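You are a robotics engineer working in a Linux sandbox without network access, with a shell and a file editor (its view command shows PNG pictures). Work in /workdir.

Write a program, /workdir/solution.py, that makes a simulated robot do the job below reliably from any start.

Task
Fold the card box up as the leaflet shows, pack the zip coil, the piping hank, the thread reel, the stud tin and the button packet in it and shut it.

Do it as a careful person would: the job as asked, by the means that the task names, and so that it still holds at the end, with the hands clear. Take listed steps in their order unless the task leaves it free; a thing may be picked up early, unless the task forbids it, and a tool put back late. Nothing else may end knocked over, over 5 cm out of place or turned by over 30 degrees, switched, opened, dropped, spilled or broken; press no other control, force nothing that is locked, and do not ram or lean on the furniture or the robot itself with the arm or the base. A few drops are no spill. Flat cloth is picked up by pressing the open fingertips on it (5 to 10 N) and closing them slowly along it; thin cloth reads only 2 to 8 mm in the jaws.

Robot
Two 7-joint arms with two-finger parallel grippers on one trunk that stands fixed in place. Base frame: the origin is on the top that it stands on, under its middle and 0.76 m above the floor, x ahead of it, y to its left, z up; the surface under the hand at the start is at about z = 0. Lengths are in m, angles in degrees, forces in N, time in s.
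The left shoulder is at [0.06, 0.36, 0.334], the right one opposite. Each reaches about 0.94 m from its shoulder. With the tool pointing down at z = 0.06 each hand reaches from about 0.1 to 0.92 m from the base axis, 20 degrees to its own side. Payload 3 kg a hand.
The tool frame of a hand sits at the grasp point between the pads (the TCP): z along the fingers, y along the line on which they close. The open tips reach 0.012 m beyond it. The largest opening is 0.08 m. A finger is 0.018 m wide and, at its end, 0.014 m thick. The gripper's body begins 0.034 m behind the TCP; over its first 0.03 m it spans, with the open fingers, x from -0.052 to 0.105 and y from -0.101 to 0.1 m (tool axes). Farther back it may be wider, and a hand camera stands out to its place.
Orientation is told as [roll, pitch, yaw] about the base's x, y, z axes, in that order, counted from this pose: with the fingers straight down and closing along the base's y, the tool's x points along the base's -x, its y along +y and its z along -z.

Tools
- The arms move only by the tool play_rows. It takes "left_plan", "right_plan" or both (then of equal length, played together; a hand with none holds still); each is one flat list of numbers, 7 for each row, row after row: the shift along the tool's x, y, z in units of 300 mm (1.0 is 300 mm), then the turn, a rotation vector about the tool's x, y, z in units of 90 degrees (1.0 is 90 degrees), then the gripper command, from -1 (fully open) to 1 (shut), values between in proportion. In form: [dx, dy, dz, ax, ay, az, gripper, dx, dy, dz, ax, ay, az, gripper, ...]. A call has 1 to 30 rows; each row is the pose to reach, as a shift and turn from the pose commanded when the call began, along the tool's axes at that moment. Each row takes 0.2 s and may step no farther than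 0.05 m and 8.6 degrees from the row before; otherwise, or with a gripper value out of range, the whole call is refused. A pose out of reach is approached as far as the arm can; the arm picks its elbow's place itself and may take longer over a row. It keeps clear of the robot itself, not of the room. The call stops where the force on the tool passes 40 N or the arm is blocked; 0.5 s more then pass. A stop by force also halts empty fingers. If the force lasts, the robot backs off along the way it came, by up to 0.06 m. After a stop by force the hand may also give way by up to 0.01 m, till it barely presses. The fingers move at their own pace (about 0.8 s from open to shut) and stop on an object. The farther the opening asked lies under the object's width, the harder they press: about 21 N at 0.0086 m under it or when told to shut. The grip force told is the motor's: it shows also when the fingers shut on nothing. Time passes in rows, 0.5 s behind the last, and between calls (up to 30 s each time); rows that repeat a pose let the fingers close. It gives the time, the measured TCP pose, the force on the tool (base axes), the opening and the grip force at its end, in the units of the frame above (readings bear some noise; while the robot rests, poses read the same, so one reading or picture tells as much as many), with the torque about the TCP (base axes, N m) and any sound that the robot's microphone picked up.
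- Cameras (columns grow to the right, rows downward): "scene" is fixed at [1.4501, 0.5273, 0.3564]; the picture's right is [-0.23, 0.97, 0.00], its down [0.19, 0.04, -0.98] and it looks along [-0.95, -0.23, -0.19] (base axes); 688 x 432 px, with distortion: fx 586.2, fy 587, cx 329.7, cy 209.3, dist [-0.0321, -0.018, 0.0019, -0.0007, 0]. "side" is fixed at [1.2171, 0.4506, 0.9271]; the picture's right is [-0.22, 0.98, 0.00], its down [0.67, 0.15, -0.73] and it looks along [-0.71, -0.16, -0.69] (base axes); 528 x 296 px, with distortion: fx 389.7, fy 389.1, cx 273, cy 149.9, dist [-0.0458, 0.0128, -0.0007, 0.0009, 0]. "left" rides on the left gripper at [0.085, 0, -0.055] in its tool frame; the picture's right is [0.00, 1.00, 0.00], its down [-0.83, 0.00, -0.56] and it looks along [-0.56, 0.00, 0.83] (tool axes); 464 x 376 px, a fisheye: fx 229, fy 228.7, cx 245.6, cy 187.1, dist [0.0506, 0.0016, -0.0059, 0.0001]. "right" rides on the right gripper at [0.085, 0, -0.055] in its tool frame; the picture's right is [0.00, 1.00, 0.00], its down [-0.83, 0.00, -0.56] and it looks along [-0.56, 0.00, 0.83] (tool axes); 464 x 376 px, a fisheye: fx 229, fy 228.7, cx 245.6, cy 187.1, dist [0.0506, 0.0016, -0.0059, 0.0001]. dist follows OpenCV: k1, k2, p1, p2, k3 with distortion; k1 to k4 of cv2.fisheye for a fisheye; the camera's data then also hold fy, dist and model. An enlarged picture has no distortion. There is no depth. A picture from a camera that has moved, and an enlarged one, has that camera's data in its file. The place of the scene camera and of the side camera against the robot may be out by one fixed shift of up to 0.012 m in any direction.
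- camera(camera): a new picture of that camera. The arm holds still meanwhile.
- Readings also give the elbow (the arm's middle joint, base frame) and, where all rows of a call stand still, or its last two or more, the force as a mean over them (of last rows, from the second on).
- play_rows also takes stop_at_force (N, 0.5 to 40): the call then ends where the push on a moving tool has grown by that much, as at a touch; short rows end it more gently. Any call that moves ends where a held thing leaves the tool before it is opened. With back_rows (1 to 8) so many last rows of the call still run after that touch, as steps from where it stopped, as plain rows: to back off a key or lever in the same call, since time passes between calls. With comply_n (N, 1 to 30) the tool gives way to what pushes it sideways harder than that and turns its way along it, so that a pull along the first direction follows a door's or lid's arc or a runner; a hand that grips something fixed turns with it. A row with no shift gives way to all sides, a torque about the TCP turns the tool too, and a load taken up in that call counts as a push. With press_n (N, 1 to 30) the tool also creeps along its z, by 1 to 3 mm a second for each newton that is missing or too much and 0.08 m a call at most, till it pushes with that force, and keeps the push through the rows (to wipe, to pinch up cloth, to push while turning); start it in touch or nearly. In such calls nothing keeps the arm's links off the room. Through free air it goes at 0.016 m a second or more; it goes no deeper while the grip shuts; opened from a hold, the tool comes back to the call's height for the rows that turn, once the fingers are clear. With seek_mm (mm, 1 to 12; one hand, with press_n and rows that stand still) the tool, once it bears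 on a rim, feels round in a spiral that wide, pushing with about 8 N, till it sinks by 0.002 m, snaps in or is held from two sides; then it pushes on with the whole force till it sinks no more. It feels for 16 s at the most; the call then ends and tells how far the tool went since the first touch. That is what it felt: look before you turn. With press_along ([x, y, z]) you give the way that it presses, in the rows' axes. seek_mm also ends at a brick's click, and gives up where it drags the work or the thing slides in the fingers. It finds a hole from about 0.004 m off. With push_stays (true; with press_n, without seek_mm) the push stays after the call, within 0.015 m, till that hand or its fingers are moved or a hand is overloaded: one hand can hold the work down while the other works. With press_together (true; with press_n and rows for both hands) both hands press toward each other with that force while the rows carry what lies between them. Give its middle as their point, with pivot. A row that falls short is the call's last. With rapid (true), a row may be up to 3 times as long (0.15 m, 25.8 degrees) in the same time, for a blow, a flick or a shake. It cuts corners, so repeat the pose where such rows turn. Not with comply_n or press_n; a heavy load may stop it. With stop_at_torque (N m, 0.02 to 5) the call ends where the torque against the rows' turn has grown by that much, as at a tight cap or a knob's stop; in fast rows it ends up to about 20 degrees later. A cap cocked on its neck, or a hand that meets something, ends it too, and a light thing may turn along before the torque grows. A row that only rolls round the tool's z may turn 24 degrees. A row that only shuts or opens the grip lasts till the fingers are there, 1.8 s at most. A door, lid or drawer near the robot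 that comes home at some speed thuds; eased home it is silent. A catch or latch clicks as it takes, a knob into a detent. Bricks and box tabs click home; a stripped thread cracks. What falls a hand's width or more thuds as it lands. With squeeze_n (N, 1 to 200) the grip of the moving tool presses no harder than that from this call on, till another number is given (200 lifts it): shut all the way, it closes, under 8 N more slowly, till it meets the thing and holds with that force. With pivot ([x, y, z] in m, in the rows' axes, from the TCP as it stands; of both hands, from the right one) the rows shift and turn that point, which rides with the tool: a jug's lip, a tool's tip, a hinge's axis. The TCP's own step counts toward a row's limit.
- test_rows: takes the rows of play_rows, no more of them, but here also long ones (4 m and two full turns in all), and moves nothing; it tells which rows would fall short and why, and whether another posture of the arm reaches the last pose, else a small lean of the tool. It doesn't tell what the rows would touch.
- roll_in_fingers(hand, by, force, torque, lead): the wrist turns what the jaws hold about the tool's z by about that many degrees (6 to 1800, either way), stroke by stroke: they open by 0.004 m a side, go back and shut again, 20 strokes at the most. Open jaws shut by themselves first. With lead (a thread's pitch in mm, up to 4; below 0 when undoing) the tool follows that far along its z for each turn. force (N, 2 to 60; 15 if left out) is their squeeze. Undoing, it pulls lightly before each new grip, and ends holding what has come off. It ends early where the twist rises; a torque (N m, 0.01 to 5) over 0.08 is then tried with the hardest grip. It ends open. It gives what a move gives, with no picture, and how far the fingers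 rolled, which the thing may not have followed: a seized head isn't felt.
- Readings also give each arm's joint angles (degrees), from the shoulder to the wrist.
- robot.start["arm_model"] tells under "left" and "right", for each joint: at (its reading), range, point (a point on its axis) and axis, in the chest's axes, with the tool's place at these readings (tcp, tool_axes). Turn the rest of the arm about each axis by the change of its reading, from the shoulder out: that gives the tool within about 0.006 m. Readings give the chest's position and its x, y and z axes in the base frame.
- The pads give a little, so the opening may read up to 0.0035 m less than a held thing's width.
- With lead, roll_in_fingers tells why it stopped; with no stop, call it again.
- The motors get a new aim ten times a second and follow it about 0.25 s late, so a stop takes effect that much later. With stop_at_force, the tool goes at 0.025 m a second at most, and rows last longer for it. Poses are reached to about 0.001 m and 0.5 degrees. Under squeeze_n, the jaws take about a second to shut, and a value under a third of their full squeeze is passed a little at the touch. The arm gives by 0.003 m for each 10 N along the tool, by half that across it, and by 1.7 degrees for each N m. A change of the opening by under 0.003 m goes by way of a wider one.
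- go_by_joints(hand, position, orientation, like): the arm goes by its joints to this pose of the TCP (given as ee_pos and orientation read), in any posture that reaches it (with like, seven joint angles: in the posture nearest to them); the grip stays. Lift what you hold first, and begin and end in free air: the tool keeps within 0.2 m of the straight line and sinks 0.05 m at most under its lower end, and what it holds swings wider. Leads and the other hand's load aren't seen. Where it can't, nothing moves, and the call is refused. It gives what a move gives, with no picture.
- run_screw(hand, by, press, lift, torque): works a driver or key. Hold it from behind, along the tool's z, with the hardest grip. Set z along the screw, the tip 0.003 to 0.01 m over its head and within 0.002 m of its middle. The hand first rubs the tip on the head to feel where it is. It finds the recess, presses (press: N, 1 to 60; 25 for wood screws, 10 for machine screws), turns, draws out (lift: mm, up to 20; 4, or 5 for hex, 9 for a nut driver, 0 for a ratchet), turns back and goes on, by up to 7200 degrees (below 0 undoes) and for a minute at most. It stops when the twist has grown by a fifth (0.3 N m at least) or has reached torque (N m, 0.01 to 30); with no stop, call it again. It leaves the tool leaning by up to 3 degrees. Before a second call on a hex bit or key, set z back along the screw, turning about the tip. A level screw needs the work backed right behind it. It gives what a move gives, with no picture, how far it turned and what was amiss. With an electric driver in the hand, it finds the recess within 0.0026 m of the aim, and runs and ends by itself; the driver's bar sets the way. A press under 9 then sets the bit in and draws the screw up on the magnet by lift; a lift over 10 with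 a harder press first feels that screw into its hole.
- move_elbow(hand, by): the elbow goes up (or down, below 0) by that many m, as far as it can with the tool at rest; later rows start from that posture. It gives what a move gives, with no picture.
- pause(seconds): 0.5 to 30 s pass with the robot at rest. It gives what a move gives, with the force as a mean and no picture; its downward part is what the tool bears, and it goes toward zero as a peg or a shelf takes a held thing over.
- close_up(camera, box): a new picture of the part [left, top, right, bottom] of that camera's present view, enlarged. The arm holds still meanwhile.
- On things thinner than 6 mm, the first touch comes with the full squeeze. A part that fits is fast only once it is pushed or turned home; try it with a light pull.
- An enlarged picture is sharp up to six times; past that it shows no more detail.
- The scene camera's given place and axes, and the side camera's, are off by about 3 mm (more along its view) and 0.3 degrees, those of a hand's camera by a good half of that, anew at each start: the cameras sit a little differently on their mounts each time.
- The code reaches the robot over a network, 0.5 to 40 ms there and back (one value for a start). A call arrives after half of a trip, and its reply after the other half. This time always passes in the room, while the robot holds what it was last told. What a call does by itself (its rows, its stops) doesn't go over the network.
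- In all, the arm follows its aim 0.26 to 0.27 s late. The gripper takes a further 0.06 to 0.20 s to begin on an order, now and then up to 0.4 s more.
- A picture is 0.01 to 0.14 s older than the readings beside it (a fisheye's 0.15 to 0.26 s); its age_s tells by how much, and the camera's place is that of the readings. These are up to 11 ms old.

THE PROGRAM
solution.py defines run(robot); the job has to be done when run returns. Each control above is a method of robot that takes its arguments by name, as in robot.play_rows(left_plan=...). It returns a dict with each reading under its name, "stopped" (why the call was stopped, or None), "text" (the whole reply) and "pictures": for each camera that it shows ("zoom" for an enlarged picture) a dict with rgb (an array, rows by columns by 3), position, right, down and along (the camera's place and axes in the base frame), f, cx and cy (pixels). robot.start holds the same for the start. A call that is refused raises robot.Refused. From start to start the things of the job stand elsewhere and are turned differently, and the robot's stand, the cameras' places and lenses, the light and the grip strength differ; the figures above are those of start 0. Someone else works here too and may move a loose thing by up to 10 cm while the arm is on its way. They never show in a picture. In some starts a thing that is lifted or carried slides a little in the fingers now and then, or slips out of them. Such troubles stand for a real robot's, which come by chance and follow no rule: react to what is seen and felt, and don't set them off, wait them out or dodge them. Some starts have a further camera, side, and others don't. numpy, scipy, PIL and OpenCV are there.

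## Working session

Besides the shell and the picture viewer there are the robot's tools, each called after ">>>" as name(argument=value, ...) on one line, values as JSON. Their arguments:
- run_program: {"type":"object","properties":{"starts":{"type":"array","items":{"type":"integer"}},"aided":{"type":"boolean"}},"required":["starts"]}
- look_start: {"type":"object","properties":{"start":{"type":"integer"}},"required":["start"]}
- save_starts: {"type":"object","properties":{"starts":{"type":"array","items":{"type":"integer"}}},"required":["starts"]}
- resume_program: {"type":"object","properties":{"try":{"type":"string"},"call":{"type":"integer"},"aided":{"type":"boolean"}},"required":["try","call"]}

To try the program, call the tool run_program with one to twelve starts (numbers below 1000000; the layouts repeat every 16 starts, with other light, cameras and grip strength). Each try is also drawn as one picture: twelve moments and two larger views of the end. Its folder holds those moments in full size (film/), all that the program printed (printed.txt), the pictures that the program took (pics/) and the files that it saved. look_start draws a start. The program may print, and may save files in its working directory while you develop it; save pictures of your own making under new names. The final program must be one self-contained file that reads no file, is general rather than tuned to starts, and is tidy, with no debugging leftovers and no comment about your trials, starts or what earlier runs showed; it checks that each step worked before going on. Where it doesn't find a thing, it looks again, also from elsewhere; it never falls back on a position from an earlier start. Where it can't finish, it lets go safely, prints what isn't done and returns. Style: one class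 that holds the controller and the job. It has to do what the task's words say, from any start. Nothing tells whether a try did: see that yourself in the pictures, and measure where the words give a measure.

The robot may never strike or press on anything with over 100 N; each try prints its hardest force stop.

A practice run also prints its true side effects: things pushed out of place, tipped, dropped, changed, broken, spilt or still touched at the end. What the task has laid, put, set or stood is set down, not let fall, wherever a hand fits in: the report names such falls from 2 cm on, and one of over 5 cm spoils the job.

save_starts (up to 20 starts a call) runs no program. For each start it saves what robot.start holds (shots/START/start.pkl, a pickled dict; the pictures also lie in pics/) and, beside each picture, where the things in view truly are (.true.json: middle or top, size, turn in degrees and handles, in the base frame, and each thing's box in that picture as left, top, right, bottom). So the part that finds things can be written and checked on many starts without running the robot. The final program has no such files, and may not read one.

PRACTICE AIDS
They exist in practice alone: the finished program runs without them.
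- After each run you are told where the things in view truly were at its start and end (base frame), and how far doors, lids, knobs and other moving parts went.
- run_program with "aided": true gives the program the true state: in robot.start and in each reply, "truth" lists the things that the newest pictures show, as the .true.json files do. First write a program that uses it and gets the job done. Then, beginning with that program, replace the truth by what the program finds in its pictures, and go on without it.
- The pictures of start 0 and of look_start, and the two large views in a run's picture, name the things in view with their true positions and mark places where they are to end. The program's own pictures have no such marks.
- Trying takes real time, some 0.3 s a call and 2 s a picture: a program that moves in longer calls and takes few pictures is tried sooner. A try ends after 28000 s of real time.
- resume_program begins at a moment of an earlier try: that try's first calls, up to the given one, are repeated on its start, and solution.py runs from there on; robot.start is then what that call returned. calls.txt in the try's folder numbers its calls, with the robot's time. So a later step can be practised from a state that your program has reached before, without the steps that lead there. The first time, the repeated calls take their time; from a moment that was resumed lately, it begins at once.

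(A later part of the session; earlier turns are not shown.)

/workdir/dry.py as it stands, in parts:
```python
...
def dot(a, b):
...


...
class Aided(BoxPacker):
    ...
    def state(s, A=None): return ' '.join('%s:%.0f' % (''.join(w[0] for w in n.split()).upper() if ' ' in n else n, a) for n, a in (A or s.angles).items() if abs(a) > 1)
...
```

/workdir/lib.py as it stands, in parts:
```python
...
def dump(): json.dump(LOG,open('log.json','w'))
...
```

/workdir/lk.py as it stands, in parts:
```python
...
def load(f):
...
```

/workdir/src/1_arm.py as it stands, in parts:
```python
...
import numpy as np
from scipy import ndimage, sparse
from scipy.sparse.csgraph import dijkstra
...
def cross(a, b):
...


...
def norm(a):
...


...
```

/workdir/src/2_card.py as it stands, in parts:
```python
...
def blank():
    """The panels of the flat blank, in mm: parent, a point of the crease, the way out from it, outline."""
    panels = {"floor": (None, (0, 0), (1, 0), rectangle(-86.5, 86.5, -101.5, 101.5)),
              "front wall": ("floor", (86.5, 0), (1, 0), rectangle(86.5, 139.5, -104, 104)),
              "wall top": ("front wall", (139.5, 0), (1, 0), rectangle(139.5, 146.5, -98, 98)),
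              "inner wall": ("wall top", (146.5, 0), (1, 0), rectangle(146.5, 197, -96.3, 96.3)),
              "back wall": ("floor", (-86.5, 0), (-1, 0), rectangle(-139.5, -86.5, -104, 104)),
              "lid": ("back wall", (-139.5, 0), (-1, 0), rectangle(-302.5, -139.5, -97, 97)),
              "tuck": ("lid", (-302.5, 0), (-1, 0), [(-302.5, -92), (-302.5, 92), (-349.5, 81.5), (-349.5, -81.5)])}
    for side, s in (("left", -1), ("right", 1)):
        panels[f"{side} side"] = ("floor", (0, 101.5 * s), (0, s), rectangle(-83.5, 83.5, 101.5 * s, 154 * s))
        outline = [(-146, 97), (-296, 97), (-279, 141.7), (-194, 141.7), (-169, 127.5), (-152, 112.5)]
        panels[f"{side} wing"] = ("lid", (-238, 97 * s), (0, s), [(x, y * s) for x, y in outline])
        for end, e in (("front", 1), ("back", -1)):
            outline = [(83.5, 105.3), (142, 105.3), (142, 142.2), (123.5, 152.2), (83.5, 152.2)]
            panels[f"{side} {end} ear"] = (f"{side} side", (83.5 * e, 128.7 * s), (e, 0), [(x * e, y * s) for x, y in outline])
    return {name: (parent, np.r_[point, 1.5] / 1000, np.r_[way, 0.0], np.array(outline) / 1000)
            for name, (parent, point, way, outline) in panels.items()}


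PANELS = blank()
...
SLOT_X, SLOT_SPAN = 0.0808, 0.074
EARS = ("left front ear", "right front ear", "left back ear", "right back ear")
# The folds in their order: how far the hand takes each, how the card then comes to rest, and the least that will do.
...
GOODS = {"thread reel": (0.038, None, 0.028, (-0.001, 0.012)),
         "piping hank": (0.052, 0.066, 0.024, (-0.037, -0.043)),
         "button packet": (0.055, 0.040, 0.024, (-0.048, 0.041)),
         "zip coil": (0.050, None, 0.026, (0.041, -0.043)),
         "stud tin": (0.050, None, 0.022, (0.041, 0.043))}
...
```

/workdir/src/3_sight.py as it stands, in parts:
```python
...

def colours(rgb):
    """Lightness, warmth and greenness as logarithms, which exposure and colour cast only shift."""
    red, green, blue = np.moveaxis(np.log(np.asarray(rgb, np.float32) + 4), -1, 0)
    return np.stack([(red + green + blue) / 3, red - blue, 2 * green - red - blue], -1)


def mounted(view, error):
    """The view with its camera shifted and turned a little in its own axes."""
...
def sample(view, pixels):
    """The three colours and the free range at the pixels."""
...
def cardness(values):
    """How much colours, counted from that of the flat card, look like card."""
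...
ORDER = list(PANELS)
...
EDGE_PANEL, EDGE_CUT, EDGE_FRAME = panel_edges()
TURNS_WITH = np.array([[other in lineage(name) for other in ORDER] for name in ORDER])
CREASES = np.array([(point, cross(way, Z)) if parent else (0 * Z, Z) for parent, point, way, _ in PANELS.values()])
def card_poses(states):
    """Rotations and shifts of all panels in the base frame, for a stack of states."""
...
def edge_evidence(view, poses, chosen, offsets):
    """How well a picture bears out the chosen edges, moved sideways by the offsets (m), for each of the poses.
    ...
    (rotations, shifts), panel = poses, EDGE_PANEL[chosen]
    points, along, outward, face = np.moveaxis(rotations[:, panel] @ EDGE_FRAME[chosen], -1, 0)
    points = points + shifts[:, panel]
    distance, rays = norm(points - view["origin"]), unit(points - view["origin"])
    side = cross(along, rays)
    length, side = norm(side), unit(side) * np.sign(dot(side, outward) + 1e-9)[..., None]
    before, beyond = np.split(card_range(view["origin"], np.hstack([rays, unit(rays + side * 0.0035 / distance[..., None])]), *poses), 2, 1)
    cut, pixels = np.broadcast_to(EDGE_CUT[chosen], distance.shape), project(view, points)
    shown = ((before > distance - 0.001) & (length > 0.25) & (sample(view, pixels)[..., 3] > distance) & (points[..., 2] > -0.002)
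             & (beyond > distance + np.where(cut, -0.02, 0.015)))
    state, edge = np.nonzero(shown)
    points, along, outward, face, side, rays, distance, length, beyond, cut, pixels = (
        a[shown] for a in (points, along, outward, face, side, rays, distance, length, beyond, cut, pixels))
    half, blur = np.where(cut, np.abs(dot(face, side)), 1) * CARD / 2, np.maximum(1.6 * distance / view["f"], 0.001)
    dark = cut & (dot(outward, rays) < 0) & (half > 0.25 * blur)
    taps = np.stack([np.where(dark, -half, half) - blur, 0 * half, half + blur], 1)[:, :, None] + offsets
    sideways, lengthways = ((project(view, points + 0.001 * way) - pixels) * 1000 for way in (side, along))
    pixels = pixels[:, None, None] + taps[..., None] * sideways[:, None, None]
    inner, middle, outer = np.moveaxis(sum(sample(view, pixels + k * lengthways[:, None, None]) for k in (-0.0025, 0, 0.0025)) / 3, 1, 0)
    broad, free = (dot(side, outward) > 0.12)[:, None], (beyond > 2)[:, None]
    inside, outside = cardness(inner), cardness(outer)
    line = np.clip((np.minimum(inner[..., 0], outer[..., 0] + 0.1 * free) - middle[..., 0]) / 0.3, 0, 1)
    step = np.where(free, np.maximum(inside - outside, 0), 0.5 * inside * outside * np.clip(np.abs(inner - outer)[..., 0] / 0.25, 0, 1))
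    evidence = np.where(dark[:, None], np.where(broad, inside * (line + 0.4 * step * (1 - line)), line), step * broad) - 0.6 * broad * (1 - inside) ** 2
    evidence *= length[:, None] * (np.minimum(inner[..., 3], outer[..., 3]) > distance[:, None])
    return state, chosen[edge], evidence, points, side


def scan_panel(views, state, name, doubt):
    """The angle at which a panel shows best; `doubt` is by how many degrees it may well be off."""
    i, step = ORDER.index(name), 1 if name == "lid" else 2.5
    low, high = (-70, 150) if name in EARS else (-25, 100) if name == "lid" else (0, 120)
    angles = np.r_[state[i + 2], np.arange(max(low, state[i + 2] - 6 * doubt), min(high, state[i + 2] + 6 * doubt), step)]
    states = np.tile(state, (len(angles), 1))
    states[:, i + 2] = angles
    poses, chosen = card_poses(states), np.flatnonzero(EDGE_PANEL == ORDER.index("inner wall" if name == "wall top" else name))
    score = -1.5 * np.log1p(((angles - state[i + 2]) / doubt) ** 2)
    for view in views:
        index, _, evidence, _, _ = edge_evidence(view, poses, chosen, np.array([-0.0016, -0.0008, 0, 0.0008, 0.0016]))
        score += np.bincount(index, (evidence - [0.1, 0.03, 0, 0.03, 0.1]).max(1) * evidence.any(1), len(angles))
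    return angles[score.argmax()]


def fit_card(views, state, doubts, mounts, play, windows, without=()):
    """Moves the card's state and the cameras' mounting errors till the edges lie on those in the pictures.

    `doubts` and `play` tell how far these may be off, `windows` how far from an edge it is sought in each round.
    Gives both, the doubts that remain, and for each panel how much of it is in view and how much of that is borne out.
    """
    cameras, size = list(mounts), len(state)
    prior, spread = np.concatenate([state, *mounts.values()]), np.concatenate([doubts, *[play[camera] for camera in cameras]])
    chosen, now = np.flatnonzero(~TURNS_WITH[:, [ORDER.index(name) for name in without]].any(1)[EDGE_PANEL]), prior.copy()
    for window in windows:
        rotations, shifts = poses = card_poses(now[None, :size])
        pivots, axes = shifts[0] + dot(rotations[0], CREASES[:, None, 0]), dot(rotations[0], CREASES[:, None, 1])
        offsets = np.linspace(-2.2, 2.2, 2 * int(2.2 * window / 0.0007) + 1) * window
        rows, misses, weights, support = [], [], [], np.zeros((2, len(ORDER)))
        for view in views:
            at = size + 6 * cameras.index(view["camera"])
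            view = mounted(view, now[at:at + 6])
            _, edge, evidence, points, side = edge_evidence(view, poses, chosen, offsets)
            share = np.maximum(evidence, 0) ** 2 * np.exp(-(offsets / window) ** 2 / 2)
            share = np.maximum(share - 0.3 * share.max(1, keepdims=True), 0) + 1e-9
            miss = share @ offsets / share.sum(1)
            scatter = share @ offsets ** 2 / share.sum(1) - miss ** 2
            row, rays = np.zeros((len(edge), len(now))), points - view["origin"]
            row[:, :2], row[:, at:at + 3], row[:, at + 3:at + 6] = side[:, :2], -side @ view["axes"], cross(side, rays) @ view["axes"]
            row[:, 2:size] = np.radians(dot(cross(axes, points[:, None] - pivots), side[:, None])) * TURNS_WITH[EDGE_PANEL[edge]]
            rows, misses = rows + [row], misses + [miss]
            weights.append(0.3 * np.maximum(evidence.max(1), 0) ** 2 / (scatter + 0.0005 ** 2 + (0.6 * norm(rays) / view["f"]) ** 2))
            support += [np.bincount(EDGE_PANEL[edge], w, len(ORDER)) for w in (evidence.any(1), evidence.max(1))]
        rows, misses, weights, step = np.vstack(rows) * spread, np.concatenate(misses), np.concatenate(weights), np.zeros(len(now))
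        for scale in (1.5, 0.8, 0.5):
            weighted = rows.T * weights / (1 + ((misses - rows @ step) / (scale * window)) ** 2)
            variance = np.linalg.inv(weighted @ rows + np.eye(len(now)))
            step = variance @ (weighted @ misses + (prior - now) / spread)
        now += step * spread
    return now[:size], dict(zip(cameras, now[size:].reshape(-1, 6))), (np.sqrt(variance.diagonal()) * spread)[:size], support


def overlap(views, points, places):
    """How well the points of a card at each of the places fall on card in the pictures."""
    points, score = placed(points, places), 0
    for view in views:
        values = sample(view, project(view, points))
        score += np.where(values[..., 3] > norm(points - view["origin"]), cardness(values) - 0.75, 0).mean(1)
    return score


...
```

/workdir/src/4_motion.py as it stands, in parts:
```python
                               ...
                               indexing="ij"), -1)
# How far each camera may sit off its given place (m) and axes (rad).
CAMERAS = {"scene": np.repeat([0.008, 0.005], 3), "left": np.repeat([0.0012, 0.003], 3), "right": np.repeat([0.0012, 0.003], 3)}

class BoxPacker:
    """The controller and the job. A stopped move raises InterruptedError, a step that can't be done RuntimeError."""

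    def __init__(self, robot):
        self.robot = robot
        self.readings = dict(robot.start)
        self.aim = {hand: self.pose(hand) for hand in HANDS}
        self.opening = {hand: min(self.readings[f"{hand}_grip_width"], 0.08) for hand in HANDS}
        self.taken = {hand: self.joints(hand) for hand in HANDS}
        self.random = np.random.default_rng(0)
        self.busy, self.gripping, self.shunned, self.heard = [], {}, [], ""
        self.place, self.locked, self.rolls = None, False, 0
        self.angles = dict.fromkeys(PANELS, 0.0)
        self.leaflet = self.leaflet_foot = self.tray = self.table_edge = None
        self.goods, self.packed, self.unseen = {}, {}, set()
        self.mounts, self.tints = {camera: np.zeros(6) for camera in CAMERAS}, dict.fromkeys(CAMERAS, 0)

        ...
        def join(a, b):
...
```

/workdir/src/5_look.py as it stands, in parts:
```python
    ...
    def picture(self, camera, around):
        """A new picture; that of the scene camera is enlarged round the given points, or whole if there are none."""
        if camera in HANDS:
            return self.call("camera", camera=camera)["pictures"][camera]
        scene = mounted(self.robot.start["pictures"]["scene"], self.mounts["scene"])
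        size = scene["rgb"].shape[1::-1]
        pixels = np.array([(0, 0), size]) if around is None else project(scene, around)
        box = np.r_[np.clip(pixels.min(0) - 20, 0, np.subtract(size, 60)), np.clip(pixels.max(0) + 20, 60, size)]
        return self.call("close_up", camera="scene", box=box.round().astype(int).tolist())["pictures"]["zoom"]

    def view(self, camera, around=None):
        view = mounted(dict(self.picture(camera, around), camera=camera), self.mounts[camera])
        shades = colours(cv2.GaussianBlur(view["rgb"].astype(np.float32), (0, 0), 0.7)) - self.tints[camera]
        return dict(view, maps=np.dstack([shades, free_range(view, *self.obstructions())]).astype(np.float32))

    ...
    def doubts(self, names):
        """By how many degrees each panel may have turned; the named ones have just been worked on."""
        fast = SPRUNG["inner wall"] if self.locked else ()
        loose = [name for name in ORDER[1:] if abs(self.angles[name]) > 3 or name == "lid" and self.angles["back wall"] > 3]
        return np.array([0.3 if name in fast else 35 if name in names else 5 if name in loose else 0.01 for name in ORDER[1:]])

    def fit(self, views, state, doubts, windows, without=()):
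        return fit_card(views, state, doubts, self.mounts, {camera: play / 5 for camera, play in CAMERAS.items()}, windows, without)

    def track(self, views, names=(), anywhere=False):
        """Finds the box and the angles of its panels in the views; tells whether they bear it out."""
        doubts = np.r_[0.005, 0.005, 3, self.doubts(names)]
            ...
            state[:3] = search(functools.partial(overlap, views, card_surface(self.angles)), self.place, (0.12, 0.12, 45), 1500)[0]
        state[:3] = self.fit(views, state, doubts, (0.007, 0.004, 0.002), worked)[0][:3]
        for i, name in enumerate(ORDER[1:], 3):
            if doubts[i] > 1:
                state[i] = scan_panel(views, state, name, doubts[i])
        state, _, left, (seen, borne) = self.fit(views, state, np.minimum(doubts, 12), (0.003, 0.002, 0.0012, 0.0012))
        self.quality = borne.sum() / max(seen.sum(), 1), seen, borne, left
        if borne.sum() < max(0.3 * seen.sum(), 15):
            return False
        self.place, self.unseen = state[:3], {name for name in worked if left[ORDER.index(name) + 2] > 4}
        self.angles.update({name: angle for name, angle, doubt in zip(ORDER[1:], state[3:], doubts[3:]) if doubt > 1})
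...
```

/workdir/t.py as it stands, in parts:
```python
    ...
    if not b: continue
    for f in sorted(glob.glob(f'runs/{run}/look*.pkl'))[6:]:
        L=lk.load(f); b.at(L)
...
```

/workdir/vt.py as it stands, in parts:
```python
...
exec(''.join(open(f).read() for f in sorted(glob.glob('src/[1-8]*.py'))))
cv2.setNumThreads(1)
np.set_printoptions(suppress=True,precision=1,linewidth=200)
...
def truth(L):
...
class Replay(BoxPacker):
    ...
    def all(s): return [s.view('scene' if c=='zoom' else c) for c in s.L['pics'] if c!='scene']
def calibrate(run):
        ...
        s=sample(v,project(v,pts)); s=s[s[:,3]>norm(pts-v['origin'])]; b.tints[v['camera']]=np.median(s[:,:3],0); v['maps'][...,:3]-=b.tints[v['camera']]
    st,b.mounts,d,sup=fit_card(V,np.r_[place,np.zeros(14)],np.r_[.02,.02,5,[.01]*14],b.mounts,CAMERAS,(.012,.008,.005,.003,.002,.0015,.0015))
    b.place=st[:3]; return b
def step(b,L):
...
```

View /workdir/w/m.png

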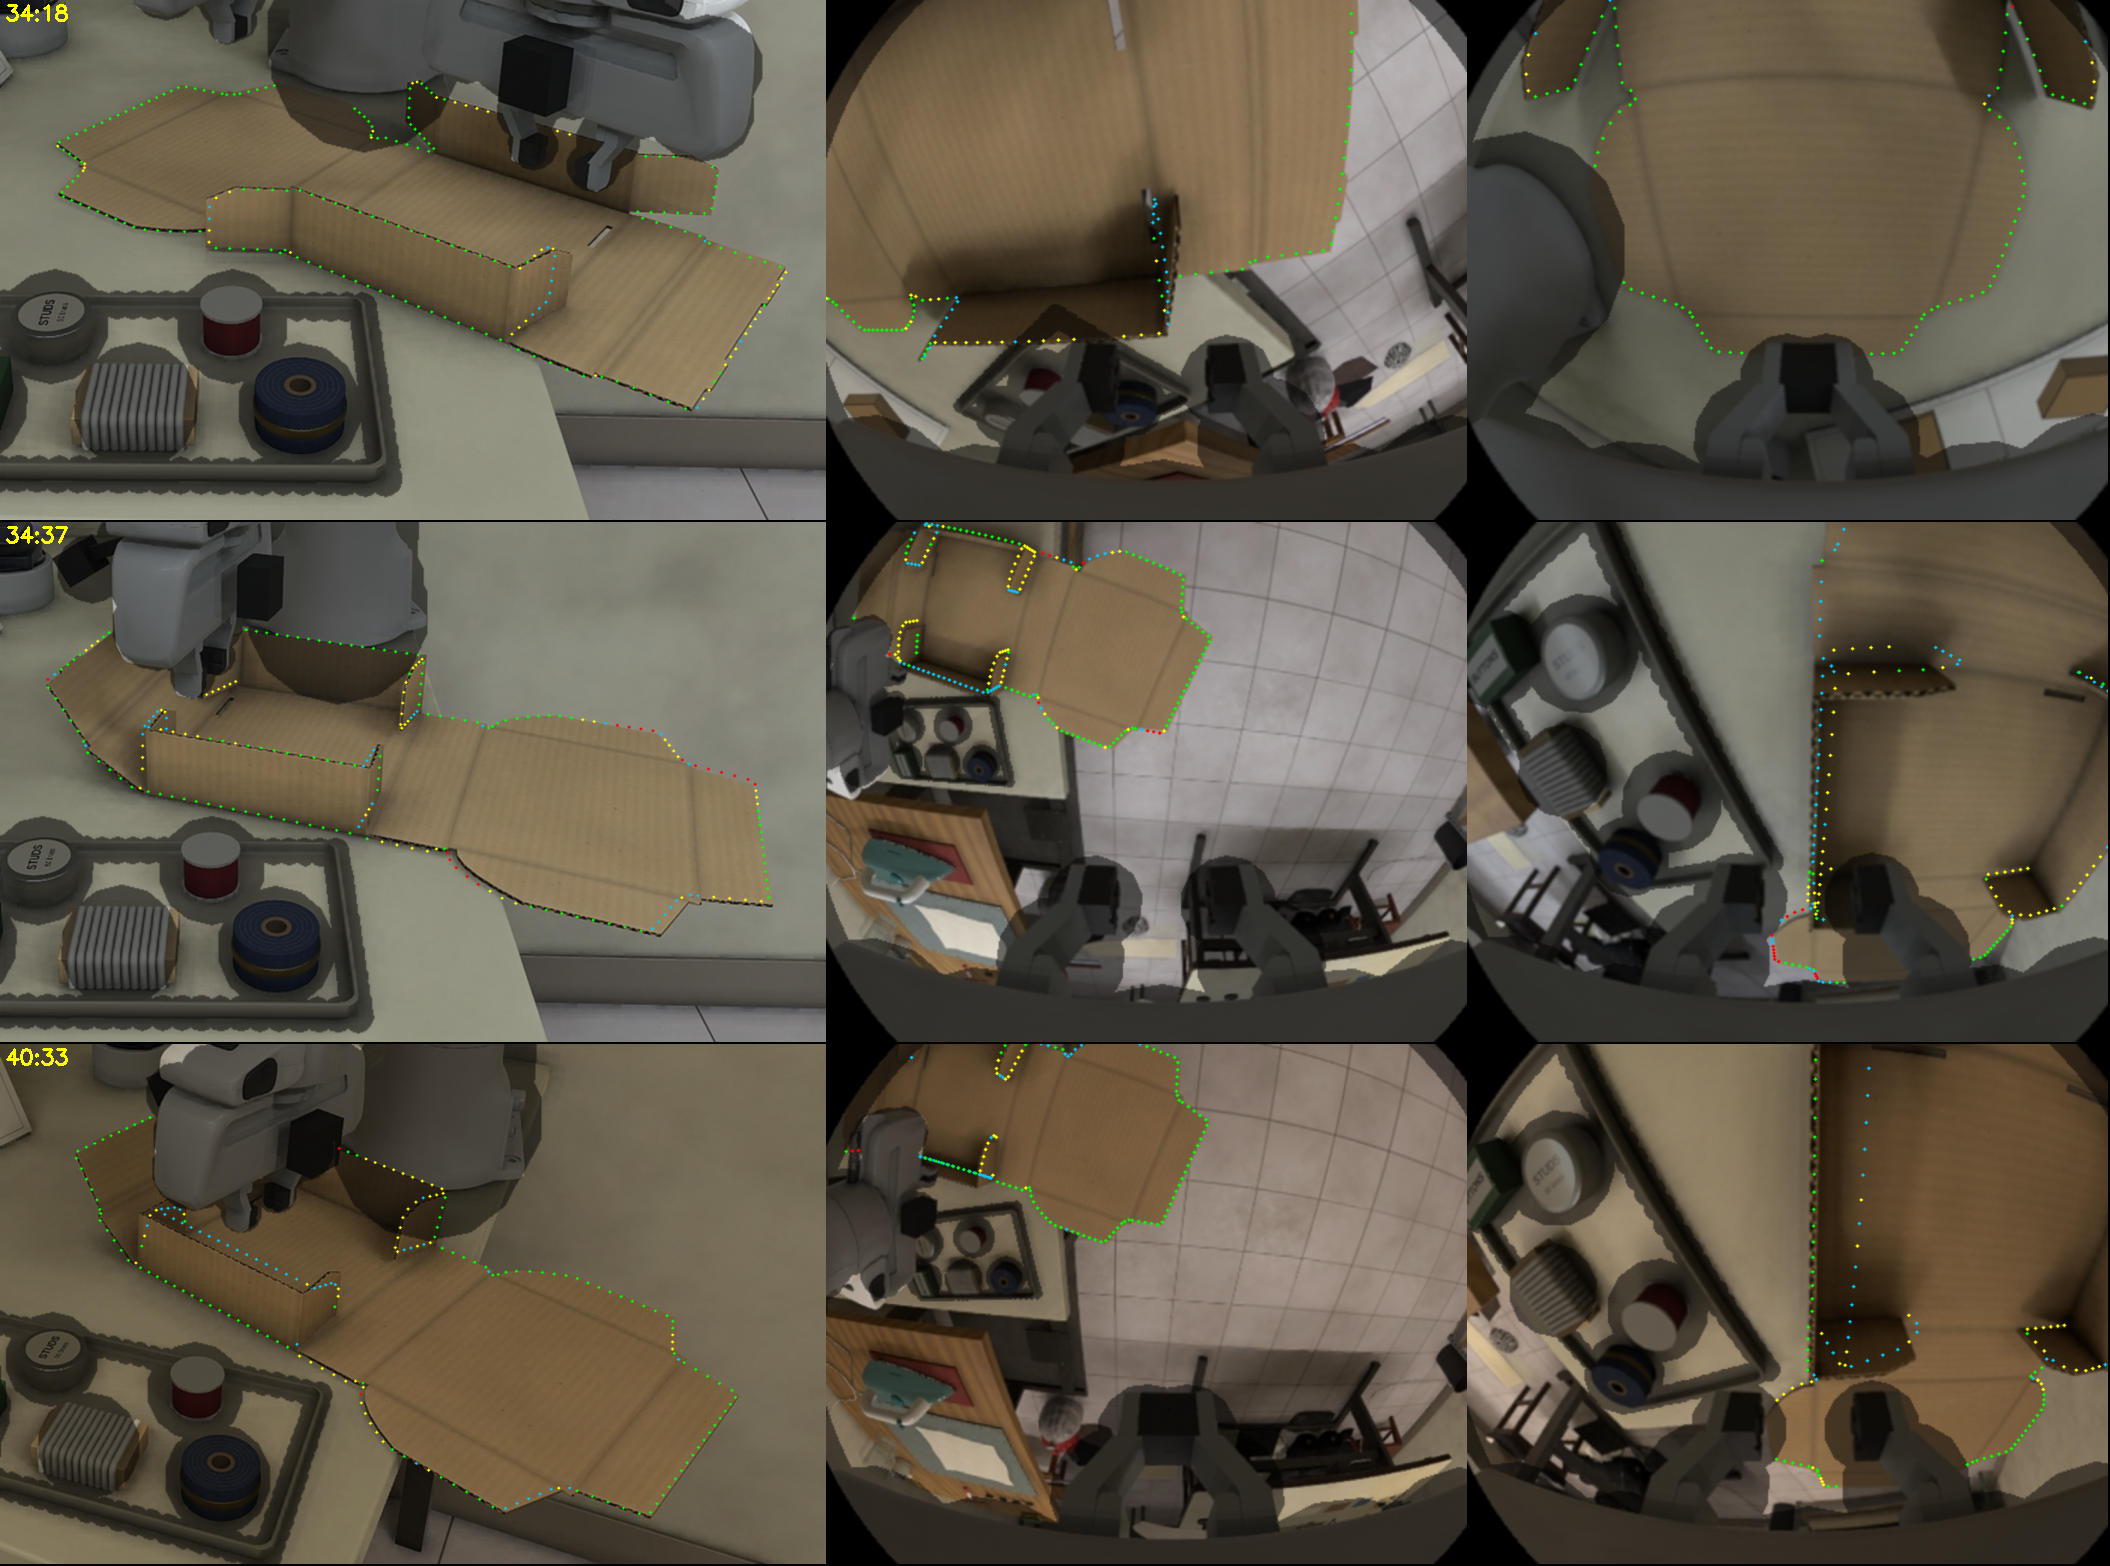

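```bash
cd /workdir; python3 - <<'E'
s=open('src/3_sight.py').read()
a=s.index("    inner, middle, outer = np.moveaxis(sum("); b=s.index("    evidence *= length")
s=s[:a]+'''    strips = np.stack([sample(view, pixels + k * lengthways[:, None, None]) for k in (-0.0025, 0, 0.0025)])
    (inner, middle, outer), ripple = np.moveaxis(strips.mean(0), 1, 0), np.moveaxis(strips[..., 0].std(0), 1, 0)
    broad, free = (dot(side, outward) > 0.12)[:, None], (beyond > 2)[:, None]
    inside, outside, contrast = cardness(inner), cardness(outer), np.abs(inner - outer)[..., 0]
    flutes = np.maximum(ripple[1] - np.maximum(ripple[0], ripple[2]), 0)
    line = np.clip((np.minimum(inner[..., 0], outer[..., 0]) + 0.15 * contrast + 1.5 * flutes - middle[..., 0]) / 0.3, 0, 1)
    step = np.where(free & broad, np.maximum(inside - outside, 0), np.maximum(inside, outside) * np.minimum(2 * contrast, 0.5))
    evidence = np.where(dark[:, None], line + 0.45 * step * (1 - line), step * broad)
    evidence = np.where(broad, evidence * inside - 0.6 * (1 - inside) ** 2, evidence)
'''+s[b:]
s=s.replace(" & (points[..., 2] > -0.002)\n             &"," \n             &").replace("> distance) \n","> distance)\n")
s=s.replace('''def scan_panel(views, state, name, doubt):
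    """The angle at which a panel shows best; `doubt` is by how many degrees it may well be off."""
''','''def scan_panel(views, state, name, doubt, without):
    """The angle at which a panel shows best, along with those that it carries; it may well be off by `doubt`."""
''')
s=s.replace('''    poses, chosen = card_poses(states), np.flatnonzero(EDGE_PANEL == ORDER.index("inner wall" if name == "wall top" else name))
''','''    carried = [j for j, other in enumerate(ORDER) if PANELS[other][0] == name and (other not in without or name == "wall top")]
    poses, chosen = card_poses(states), np.flatnonzero((EDGE_PANEL == i) & EDGE_CUT | np.isin(EDGE_PANEL, carried))
''')
open('src/3_sight.py','w').write(s)
s=open('src/5_look.py').read()
s=s.replace("""5 if name in loose else 0.01 for name in ORDER[1:]])""","""5 if name in loose else
                         1 if name in ("front wall", "back wall", "lid") else 0.3 for name in ORDER[1:]])""")
s=s.replace("""        state[:3] = self.fit(views, state, doubts, (0.007, 0.004, 0.002), worked)[0][:3]
""","""        state = self.fit(views, state, np.minimum(doubts, 3), (0.007, 0.004, 0.002), worked)[0]
""").replace("scan_panel(views, state, name, doubts[i])","scan_panel(views, state, name, doubts[i], worked)")
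open('src/5_look.py','w').write(s)
E
(timeout 500 python3 t.py a 073_start34 073_start32 073_start33 & timeout 500 python3 t.py b 073_start40 073_start42 073_start44; wait); python3 vs.py ab 7
```

```text
369 place med/90/max [1.3 2.7 4.5] [1.3 2.9 4.8] t 0.32 q [40.  47.4 51.8 60.2]
FW 161 0.5 [ 0.5  1.1 11.1] | WT 168 0.3 [ 0.9  3.3 22.4] | IW 160 0.2 [0.6 4.1 6.3] | BW 38 -0.4 [1.2 2.2 8.4] | lid 26 -1.1 [ 2.2 14.  58.8] | tuck 110 0.1 [ 1.4  4.4 36.1] | LS 258 -0.1 [0.3 1.3 2.8] | LW 79 -0.4 [ 0.9  2.6 20.8] | LFE 224 0.4 [0.4 1.3 2.5] | LBE 276 -0.5 [ 0.8  2.4 13.4] | RS 213 -0.6 [0.9 1.4 2.1] | RW 34 0.2 [ 1.   9.6 41.9] | RFE 181 0.4 [0.4 2.3 5.7] | RBE 220 -0.8 [ 0.9  2.4 14.4] | 
34 47 measure tuck  q0.67 [-3.1  2.3  0.4]
34 52 measure left w  q0.65 [-3.9 -0.5  0. ]
34 80 locate  q0.59 [-4.2 -1.8 -0. ]
34 90 measure lid,ba  q0.58 [2.1 0.2 0.3] tuck 58>58(46)s5 LBE 95>78(92)s2 RBE 93>79(93)s2
34 91 measure floor,  q0.40 [-1.7 -4.2 -0.2] *tuck 46>87(46)s5 *RW 94>54(94)s1
32 34 confirm  q0.60 [-3.3 -2.6 -0.2]
32 35 measure left s  q0.59 [-2.7 -3.  -0.1]
32 80 locate  q0.56 [-4.3 -1.3  0. ]
32 85 measure lid,ba  q0.52 [ 0.9 -1.9  0. ] [29.  2. -6.] *BW 37>92(81)s2 *lid 20>20(33)s2 tuck 58>60(51)s1 RBE 94>80(94)s4
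32 86 measure floor,  q0.48 [ 0.4 -0.2 -0.2] *lid 33>96(28)s2 *tuck 51>40(53)s2 *LW 90>79(90)s2 *RW 93>50(93)s8
33 22 locate  q0.66 [-2.8  2.3  0.1]
33 25 confirm  q0.64 [-5.   0.9  0.3]
33 47 measure tuck  q0.65 [-4.2 -1.1  0.4]
33 52 measure left w  q0.72 [-4.  -1.2  0.4]
33 88 locate  q0.58 [-4.3 -1.3  0. ]
33 98 measure lid,ba  q0.58 [ 1.9 -0.7  0.2] [ 6.4 -0.2 -0.7] LBE 94>79(92)s2 RBE 94>78(93)s2
33 99 measure floor,  q0.57 [-0.5 -0.4 -0. ] *RW 93>62(93)s12
40 13 measure right   q0.62 [-4.2 -1.4 -0.2]
40 34 measure left s  q0.64 [-3.3 -1.7 -0.1]
40 53 locate  q0.65 [-3.4  0.9  0.2]
40 87 measure lid,ba  q0.61 [ 0.8  0.4 -0.1] [ 5.2 -0.5 -1. ] tuck 56>54(47)s3 LBE 95>79(93)s2 RBE 96>79(95)s2
40 88 measure floor,  q0.52 [-2.1  0.1 -0.1] *lid 63>60(45)s1 *tuck 47>27(47)s2 *RW 94>104(94)s2
42 86 measure lid,ba  q0.60 [ 1.1  0.2 -0.4] LBE 94>75(92)s2
42 87 measure floor,  q0.55 [0.8 1.  0. ] *RW 93>101(93)s2
44 28 measure front   q0.47 [-0.2 -2.   0. ] *FW 0>93(0)s1 *WT 0>90(-0)s7 *IW 0>8(0)s7
44 31 measure front   q0.53 [-0.2 -1.4 -0.1] *IW 0>9(1)s6
44 32 confirm  q0.47 [-0.2  1.4 -0.1] FW 42>27(42)s1
44 35 measure left s  q0.57 [ 1.5  2.5 -0.2] FW 39>29(38)s1 WT 13>33(13)s1
44 36 confirm  q0.57 [-0.6 -0.9 -0.2] FW 38>30(38)s1 WT 13>39(13)s1
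44 46 measure left w  q0.60 [-3.8  1.5 -0.1]
44 49 locate  q0.54 [-4.2 -0.2  0. ]
44 76 confirm  q0.54 [-3.1  2.2  0.1]
44 87 measure lid,ba  q0.59 [ 0.3 -1.2  0.1] [ 2.6 -6.   1.1] tuck 55>56(47)s3
44 88 measure floor,  q0.53 [-4.2 -3.5 -0.3] *lid 63>77(47)s1 *tuck 47>86(48)s2 *LW 89>37(89)s1
```

```bash
cd /workdir; python3 - <<'E'
s=open('src/3_sight.py').read()
a=s.index("def fit_card"); b=s.index("def overlap")
s=s[:a]+'''def fit_card(views, state, doubts, mounts, play, windows, without=()):
    """Moves the card's state and the cameras' mounting errors till the edges lie on those in the pictures.

    `doubts` and the covariance `play` tell how far these may be off, `windows` how far away an edge is sought in each round.
    Gives both, their covariance, and for each panel how many of its points are in view and how many of them are borne out.
    """
    size, prior, firmness = len(state), np.r_[state, mounts.ravel()], np.linalg.inv(linalg.block_diag(np.diag(doubts ** 2), play))
    chosen, now = np.flatnonzero(~TURNS_WITH[:, [ORDER.index(name) for name in without]].any(1)[EDGE_PANEL]), prior.copy()
    for window in windows:
        rotations, shifts = poses = card_poses(now[None, :size])
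        pivots, axes = shifts[0] + dot(rotations[0], CREASES[:, None, 0]), dot(rotations[0], CREASES[:, None, 1])
        offsets = np.linspace(-2.2, 2.2, 2 * int(2.2 * window / 0.0007) + 1) * window
        rows, misses, weights, support = [], [], [], np.zeros((2, len(ORDER)))
        for view in views:
            at = size + 6 * CAMERAS.index(view["camera"])
            view = mounted(view, now[at:at + 6])
            _, edge, evidence, points, side = edge_evidence(view, poses, chosen, offsets)
            share = np.maximum(evidence, 0) ** 2 * np.exp(-(offsets / window) ** 2 / 2)
            share = np.maximum(share - 0.3 * share.max(1, keepdims=True), 0) + 1e-9
            miss = share @ offsets / share.sum(1)
            scatter = share @ offsets ** 2 / share.sum(1) - miss ** 2
            row, rays = np.zeros((len(edge), len(now))), points - view["origin"]
            row[:, :2], row[:, at:at + 3], row[:, at + 3:at + 6] = side[:, :2], -side @ view["axes"], cross(side, rays) @ view["axes"]
            row[:, 2:size] = np.radians(dot(cross(axes, points[:, None] - pivots), side[:, None])) * TURNS_WITH[EDGE_PANEL[edge]]
            rows, misses = rows + [row], misses + [miss]
            weights.append(0.3 * np.maximum(evidence.max(1), 0) ** 2 / (scatter + 0.0005 ** 2 + (0.6 * norm(rays) / view["f"]) ** 2))
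            support += [np.bincount(EDGE_PANEL[edge], w, len(ORDER)) for w in (evidence.any(1), evidence.max(1))]
        rows, misses, weights, step = np.vstack(rows), np.concatenate(misses), np.concatenate(weights), np.zeros(len(now))
        for scale in (1.5, 0.8, 0.5):
            weighted = rows.T * weights / (1 + ((misses - rows @ step) / (scale * window)) ** 2)
            covariance = np.linalg.inv(weighted @ rows + firmness)
            step = covariance @ (weighted @ misses + firmness @ (prior - now))
        now += step
    return now[:size], now[size:].reshape(-1, 6), covariance, support


'''+s[b:]
s=s.replace('''def colours(rgb):''','''CAMERAS = ("scene", "left", "right")
# How far each camera may sit off its given place (m) and axes (rad), as a covariance.
MOUNT_PLAY = np.diag(np.repeat([0.008, 0.005, 0.0012, 0.003, 0.0012, 0.003], 3) ** 2)


def colours(rgb):''')
open('src/3_sight.py','w').write(s)
s=open('src/1_arm.py').read().replace("from scipy import ndimage, sparse","from scipy import linalg, sparse");open('src/1_arm.py','w').write(s)
s=open('src/4_motion.py').read()
s=s[:s.index("# How far each camera")]+s[s.index("\n\nclass BoxPacker"):]
s=s.replace("self.mounts, self.tints = {camera: np.zeros(6) for camera in CAMERAS}, dict.fromkeys(CAMERAS, 0)","self.mounts, self.mount_play, self.tints = np.zeros((len(CAMERAS), 6)), MOUNT_PLAY, dict.fromkeys(CAMERAS, 0)")
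open('src/4_motion.py','w').write(s)
s=open('src/5_look.py').read()
s=s.replace('self.mounts["scene"]','self.mounts[0]').replace('self.mounts[camera]','self.mounts[CAMERAS.index(camera)]')
s=s[:s.index("    def fit(")]+s[s.index("    def track("):]
s=s.replace("self.fit(views, state, np.minimum(doubts, 3), (","fit_card(views, state, np.minimum(doubts, 3), self.mounts, self.mount_play, (")
s=s.replace("""        state, _, left, (seen, borne) = self.fit(views, state, np.minimum(doubts, 12), (0.003, 0.002, 0.0012, 0.0012))
""","""        state, mounts, covariance, (seen, borne) = fit_card(views, state, np.minimum(doubts, 12), self.mounts, self.mount_play,
                                                            (0.003, 0.002, 0.0012, 0.0012))
        left = np.sqrt(covariance.diagonal())
""")
s=s.replace("""        self.place, self.unseen =""","""        self.mounts, self.mount_play = mounts, covariance[len(state):, len(state):] + MOUNT_PLAY * DRIFT
        self.place, self.unseen =""")
open('src/5_look.py','w').write(s)
s=open('vt.py').read()
s=s.replace("b.mounts,CAMERAS,(","b.mounts,MOUNT_PLAY,(").replace("    b.place=st[:3]; return b","    b.place=st[:3]; b.mount_play=d[17:,17:]*4; return b").replace("cv2.setNumThreads(1)","cv2.setNumThreads(1); DRIFT=float(os.environ.get('DRIFT',3e-4))")
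open('vt.py','w').write(s)
E
cat > t2.py <<'E'
exec(open('vt.py').read())
seg=[(ORDER[p].replace('left ','').replace('right ','').replace('front ear','ear').replace('back ear','ear'),'cut' if c else 'hinge',round(abs(f[0,2]),2),round(abs(f[1,2]),2),int(np.sign((f[:2,2]*np.sign(f[:2,0])).sum()))) for p,f,c in zip(EDGE_PANEL,EDGE_FRAME,EDGE_CUT)]
rows=[]
for run in sys.argv[2:]:
    b=calibrate('runs/'+run); m0=b.mounts.copy()
    for f in sorted(glob.glob(f'runs/{run}/look*.pkl'))[6:]:
        L=lk.load(f); b.at(L)
        if not L['tag'].startswith(('measure','locate','confirm')): continue
        place,A=truth(L)
        if place is None: continue
        b.goods={n:np.array(b.T[n]['centre']) for n in GOODS}; V=b.all()
        st=np.r_[place,[A.get(k,L['angles'][k]) for k in ORDER[1:]]]
        st,b.mounts,cov,sup=fit_card(V,st,np.r_[.0003,.0003,.1,[.4 if k in A else 2 for k in ORDER[1:]]],b.mounts,b.mount_play,(.003,.002,.0012)); b.mount_play=cov[17:,17:]+MOUNT_PLAY*1e-5
        P=card_poses(st[None])
        for v in V:
            v=mounted(v,b.mounts[CAMERAS.index(v['camera'])])
            off=np.linspace(-.004,.004,21); _,e,ev,p,side=edge_evidence(v,P,np.arange(len(EDGE_PANEL)),off)
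            sh=np.maximum(ev-.5*ev.max(1,keepdims=True),0)+1e-9; miss=sh@off/sh.sum(1); o=dot(P[0][0,EDGE_PANEL[e]],EDGE_FRAME[e,None,:,2]); c=dot(o,side); ray=p-v['origin']
            for i in np.flatnonzero(ev.max(1)>.35): rows.append((seg[e[i]],v['camera']=='scene',c[i],miss[i]*1000,dot(o[i],ray[i])<0,norm(ray[i])/v['f']*1000,p[i,2]>.006))
    print(run,m0.ravel()*1000,b.mounts.ravel()*1000,sep='\n')
pickle.dump(rows,open(f'w/r{sys.argv[1]}.pkl','wb'))
E
(timeout 500 python3 t2.py a 073_start34 073_start32 073_start33 072_start17 & timeout 500 python3 t2.py b 073_start40 073_start42 073_start44 073_start47; wait); cat > t3.py <<'E'
import pickle,numpy as np
R=pickle.load(open('w/ra.pkl','rb'))+pickle.load(open('w/rb.pkl','rb'))
G={}
for s,sc,c,m,dark,px,up in R: G.setdefault(s,{}).setdefault((sc,bool(dark),c>.55),[]).append(m)
print('cols: hand(away graze, away broad, toward graze, toward broad) scene(...)')
for s in sorted(G):
    print('%-36s'%' '.join(map(str,s)),*['%5.1f'%np.median(G[s][k]) if len(G[s].get(k,[]))>40 else '    .' for k in [(a,b,c) for a in (False,True) for b in (False,True) for c in (False,True)]])
E
python3 t3.py
```

```text
073_start40
[-1.5  2.1 -0.4  2.7  3.1 -3.1 -0.9 -0.   1.3 -0.4 -2.8 -1.8 -0.2 -0.4 -0.5  1.3 -0.4 -0.8]
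[-5.2  4.7  0.2  4.5  6.1 -3.8 -0.8  0.2  3.5  1.6 -3.2 -4.  -0.1 -1.4  0.  -0.7 -0.9 -0.9]
073_start42
[ 0.9  4.8  1.4  3.   0.5  4.2  0.5  0.1 -1.1 -0.4  0.6  0.7 -0.3 -0.1 -1.8  1.9 -0.8 -1.4]
[-2.3  4.3  3.2  2.3  2.4  2.9  0.8 -0.  -0.9  0.2  0.2 -1.1 -0.2 -0.8 -1.9 -0.6 -0.7 -1.8]
073_start44
[-4.   7.  -3.5 -2.2 -2.5  2.5 -0.2 -0.  -0.   0.7  0.4  0.1  1.   0.3  0.2 -0.8  2.6  0.8]
[-1.4  7.9 -4.6 -1.9 -5.   3.9  0.  -0.8  0.8  1.3  0.6 -1.5  0.7  0.2  2.   1.1  1.7 -0.3]
073_start47
[ 5.1  4.1 -6.1 -1.2 -2.6 -0.   0.5  0.3 -1.8  1.5  1.   1.7 -0.2  1.2 -2.4 -1.8 -1.6 -0.6]
[ 6.1  4.7 -8.7 -1.7 -5.3 -1.9  0.8 -2.4 -2.7 -3.1  0.3  1.6 -0.4 -0.  -3.4 -5.  -3.7  0.1]
073_start34
[-6.4  5.9 -5.5 -2.9  0.6 -1.2  0.3  0.7 -1.6  0.   0.5 -0.  -0.5  0.6 -0.8 -1.1 -0.8 -1.2]
[-5.7  8.2 -7.3 -1.1  1.1 -0.1  1.1  0.3 -1.4  1.5  0.2 -0.  -0.9 -0.3  0.2 -3.2 -2.8 -1.1]
073_start32
[-3.7  4.6  1.3 -2.6 -2.3 -2.5 -2.   0.7 -1.6 -1.7 -3.5 -2.   0.  -0.6  0.3  1.  -0.5  0.9]
[-4.8  6.  -0.1 -1.8 -1.2 -2.7 -2.4 -0.4 -1.3 -3.7 -2.9 -2.4  1.4 -1.3  2.5 -0.8 -3.3  2.9]
073_start33
[-0.   0.7  8.6  5.9  3.6 -3.7  0.2  1.1 -2.2 -1.3 -0.2  0.1  0.3  0.8 -0.5 -2.4  1.1  0.1]
[ 0.7  2.7  6.7  6.6  3.9 -1.9  0.9  0.6 -3.  -1.9 -2.7  1.   0.1 -0.3  1.  -4.5 -1.5  1.2]
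072_start17
[-3.   1.6  8.9 -1.5  2.1 -0.8  0.3  1.  -0.4 -2.6  1.3  0.2  0.   0.2 -0.2 -0.4  0.5 -0.5]
[-3.5  3.4  9.7 -0.7  2.9 -1.2  0.4 -0.7 -0.  -5.   1.  -2.  -0.3 -0.9  0.8 -2.5 -0.1 -1.4]
cols: hand(away graze, away broad, toward graze, toward broad) scene(...)
back wall cut 0.0 1.0 1               -1.3  -2.2  -2.1  -2.4  -1.5  -2.2  -0.9  -1.5
back wall cut 1.0 0.0 1                  .   0.6     .   0.3   1.2   0.5     .   0.9
back wall hinge 1.0 0.0 -1               .     .     .     .     .   0.1     .     .
ear cut 0.0 1.0 -1                    -0.4   0.2  -1.6   0.2   0.1   0.8  -0.5   0.0
ear cut 0.0 1.0 1                     -0.6  -0.1   0.2   0.3  -0.2  -0.1  -0.1   0.1
ear cut 0.48 0.88 1                   -0.3   0.2   0.2   0.5   0.0   0.3   0.0   0.3
ear cut 1.0 0.0 1                     -0.1   0.4   0.2   0.7   0.2   0.7   0.4   0.9
ear hinge 1.0 0.0 -1                  -0.9  -0.5     .  -0.6  -0.8  -0.7  -0.6  -0.3
front wall cut 0.0 1.0 1              -0.6  -1.4  -2.4  -1.9  -0.7  -1.0  -0.4  -1.0
front wall cut 1.0 0.0 1                 .   1.0   0.1  -0.1     .     .   0.8   1.5
front wall hinge 1.0 0.0 -1           -0.3  -0.4     .     .  -0.3  -0.0     .     .
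inner wall cut 0.0 1.0 1              -0.1   0.1  -0.1  -0.1  -0.1   0.4   0.3   0.4
inner wall cut 1.0 0.0 1              -0.3   0.4   0.3   0.4  -0.1   0.2   0.4   0.1
inner wall hinge 1.0 0.0 -1            1.9     .  -0.9   0.5     .     .     .  -0.9
lid cut 0.0 1.0 1                      0.3   1.0     .   0.5  -0.0   0.7   0.8   1.1
lid cut 1.0 0.0 1                      1.1   1.2     .  -0.6   0.6   1.4     .     .
lid hinge 1.0 0.0 -1                     .  -0.0     .     .     .     .     .     .
side cut 0.0 1.0 1                    -0.4  -0.1   0.3   0.5  -0.1   0.0   0.1   0.1
side hinge 0.0 1.0 -1                 -0.8  -0.7     .     .  -0.5  -0.4     .     .
tuck cut 0.22 0.98 1                  -0.1  -0.6  -0.3  -0.6  -0.1  -0.1  -0.4  -0.6
tuck cut 1.0 0.0 1                    -0.2  -2.0  -0.9  -1.1  -0.2  -1.3  -0.4  -1.5
tuck hinge 1.0 0.0 -1                 -0.2     .     .     .     .  -0.1     .     .
wall top cut 0.0 1.0 1                 0.1   0.6     .   0.3  -0.4   0.4   1.1   0.8
wall top hinge 1.0 0.0 -1             -0.6  -0.3     .     .  -0.8  -0.1     .     .
wing cut 0.0 1.0 1                    -0.0  -0.2   0.1  -0.0   0.0  -0.1   0.0   0.1
wing cut 0.49 0.87 1                  -0.0  -0.4   0.3  -0.2  -0.2  -0.3  -0.1  -0.1
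wing cut 0.66 0.75 1                   0.3   0.1   0.4  -0.0  -0.1  -0.0   0.0   0.3
wing cut 0.93 0.36 -1                  0.2   0.2  -0.7   0.1   0.2  -0.0   0.1   0.4
wing cut 0.93 0.36 1                  -0.0  -0.3   0.0  -0.4   0.0  -0.2   1.3   0.1
wing hinge 0.0 1.0 -1                 -0.2   0.1     .   0.3  -0.3  -0.3     .     .
```

```bash
cd /workdir; sed -i 's/rectangle(86.5, 139.5, -104, 104)/rectangle(86.5, 139.5, -102.7, 102.7)/; s/rectangle(-139.5, -86.5, -104, 104)/rectangle(-139.5, -86.5, -102, 102)/; s/-349.5, 81.5), (-349.5, -81.5/-348, 81.5), (-348, -81.5/; s/(83.5, 105.3), (142, 105.3), (142, 142.2), (123.5, 152.2)/(83.5, 105), (142.5, 105), (142.5, 142.2), (123.5, 152.2)/; s/rectangle(-302.5, -139.5, -97, 97)/rectangle(-302.5, -139.5, -97.3, 97.3)/; s/(-146, 97), (-296, 97)/(-146, 97.3), (-296, 97.3)/; s/(-238, 97 \* s)/(-238, 97.3 * s)/' src/2_card.py; sed -i 's/np.where(cut, np.abs(dot(face, side)), 1) \* CARD/np.where(cut, np.abs(dot(face, side)), 0.65) * CARD/' src/3_sight.py; for d in 1e-4 3e-3; do export DRIFT=$d; (timeout 500 python3 t.py a 073_start34 073_start32 073_start33 & timeout 500 python3 t.py b 073_start40 073_start42 073_start44; wait); python3 vs.py ab 7 > w/o$d.txt; head -1 w/o$d.txt; done; cat w/o1e-4.txt
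```

```text
369 place med/90/max [0.6 1.3 2.3] [1.  2.3 3.7] t 0.22 q [46.1 48.  52.9 61.1]
369 place med/90/max [0.7 1.4 2.7] [1.  2.4 4. ] t 0.22 q [40.4 48.3 52.3 61.2]
369 place med/90/max [0.6 1.3 2.3] [1.  2.3 3.7] t 0.22 q [46.1 48.  52.9 61.1]
FW 163 0.5 [ 0.5  1.  28.9] | WT 168 0.3 [ 0.8  3.3 41. ] | IW 161 0.2 [0.6 4.1 5.2] | BW 38 -0.7 [0.9 1.5 2.7] | lid 23 0.2 [ 1.   3.2 12.7] | tuck 109 -0.8 [ 1.1  3.7 15.8] | LS 258 -0.2 [0.2 1.2 2.4] | LW 79 0.4 [0.9 3.9 5.2] | LFE 221 0.4 [0.4 0.9 2.5] | LBE 276 -0.5 [ 0.7  1.8 10.3] | RS 213 -0.5 [0.8 1.3 2.8] | RW 34 -0.3 [ 0.6  8.1 28.7] | RFE 180 0.4 [0.4 1.5 4.6] | RBE 219 -0.8 [ 0.9  1.9 13.7] | 
34 90 measure lid,ba  q0.59 [ 0.6  0.9 -0.1] tuck 58>55(46)s4 LBE 95>77(92)s2 RBE 93>77(93)s2
34 91 measure floor,  q0.48 [ 0.2  0.5 -0.3] *tuck 46>26(46)s3 *RW 94>68(94)s5
32 25 confirm  q0.62 [ 0.5  0.3 -0.4] LS 86>94(86)s1
32 80 locate  q0.56 [-3.8 -0.5  0. ]
32 85 measure lid,ba  q0.56 [0.4 0.7 0.1] [29.  2. -6.] RBE 94>76(94)s4
33 98 measure lid,ba  q0.61 [ 0.4  0.3 -0. ] [ 6.4 -0.2 -0.7] tuck 57>56(48)s2 RBE 94>78(93)s2
33 99 measure floor,  q0.57 [-0.   0.  -0.2] *tuck 48>57(48)s3 *RW 93>63(93)s12
40 87 measure lid,ba  q0.62 [0.1 0.5 0.2] [ 5.2 -0.5 -1. ] tuck 56>54(47)s3 LBE 95>79(93)s2
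40 88 measure floor,  q0.54 [-1.8  0.4 -0. ] *lid 63>60(45)s1 *tuck 47>30(47)s2 *RW 94>104(94)s2
42 31 measure front   q0.47 [-0.  -0.1  0.1] *FW 44>98(39)s3 *WT 13>93(16)s8
42 86 measure lid,ba  q0.60 [-0.   0.9 -0.1] LBE 94>73(92)s2
42 87 measure floor,  q0.56 [-0.1  0.8 -0.2] *RW 93>103(93)s2
44 28 measure front   q0.48 [ 0.1 -0.9  0.1] *FW 0>94(0)s1 *WT 0>90(-0)s7
44 35 measure left s  q0.59 [ 1.8  0.9 -0.1] FW 39>28(38)s1 WT 13>33(13)s1
44 36 confirm  q0.57 [ 0.1 -0.4 -0. ] FW 38>27(38)s1 WT 13>36(13)s1
44 87 measure lid,ba  q0.60 [-0.3  0.6  0.3] [ 2.6 -6.   1.1] tuck 55>56(47)s3
```

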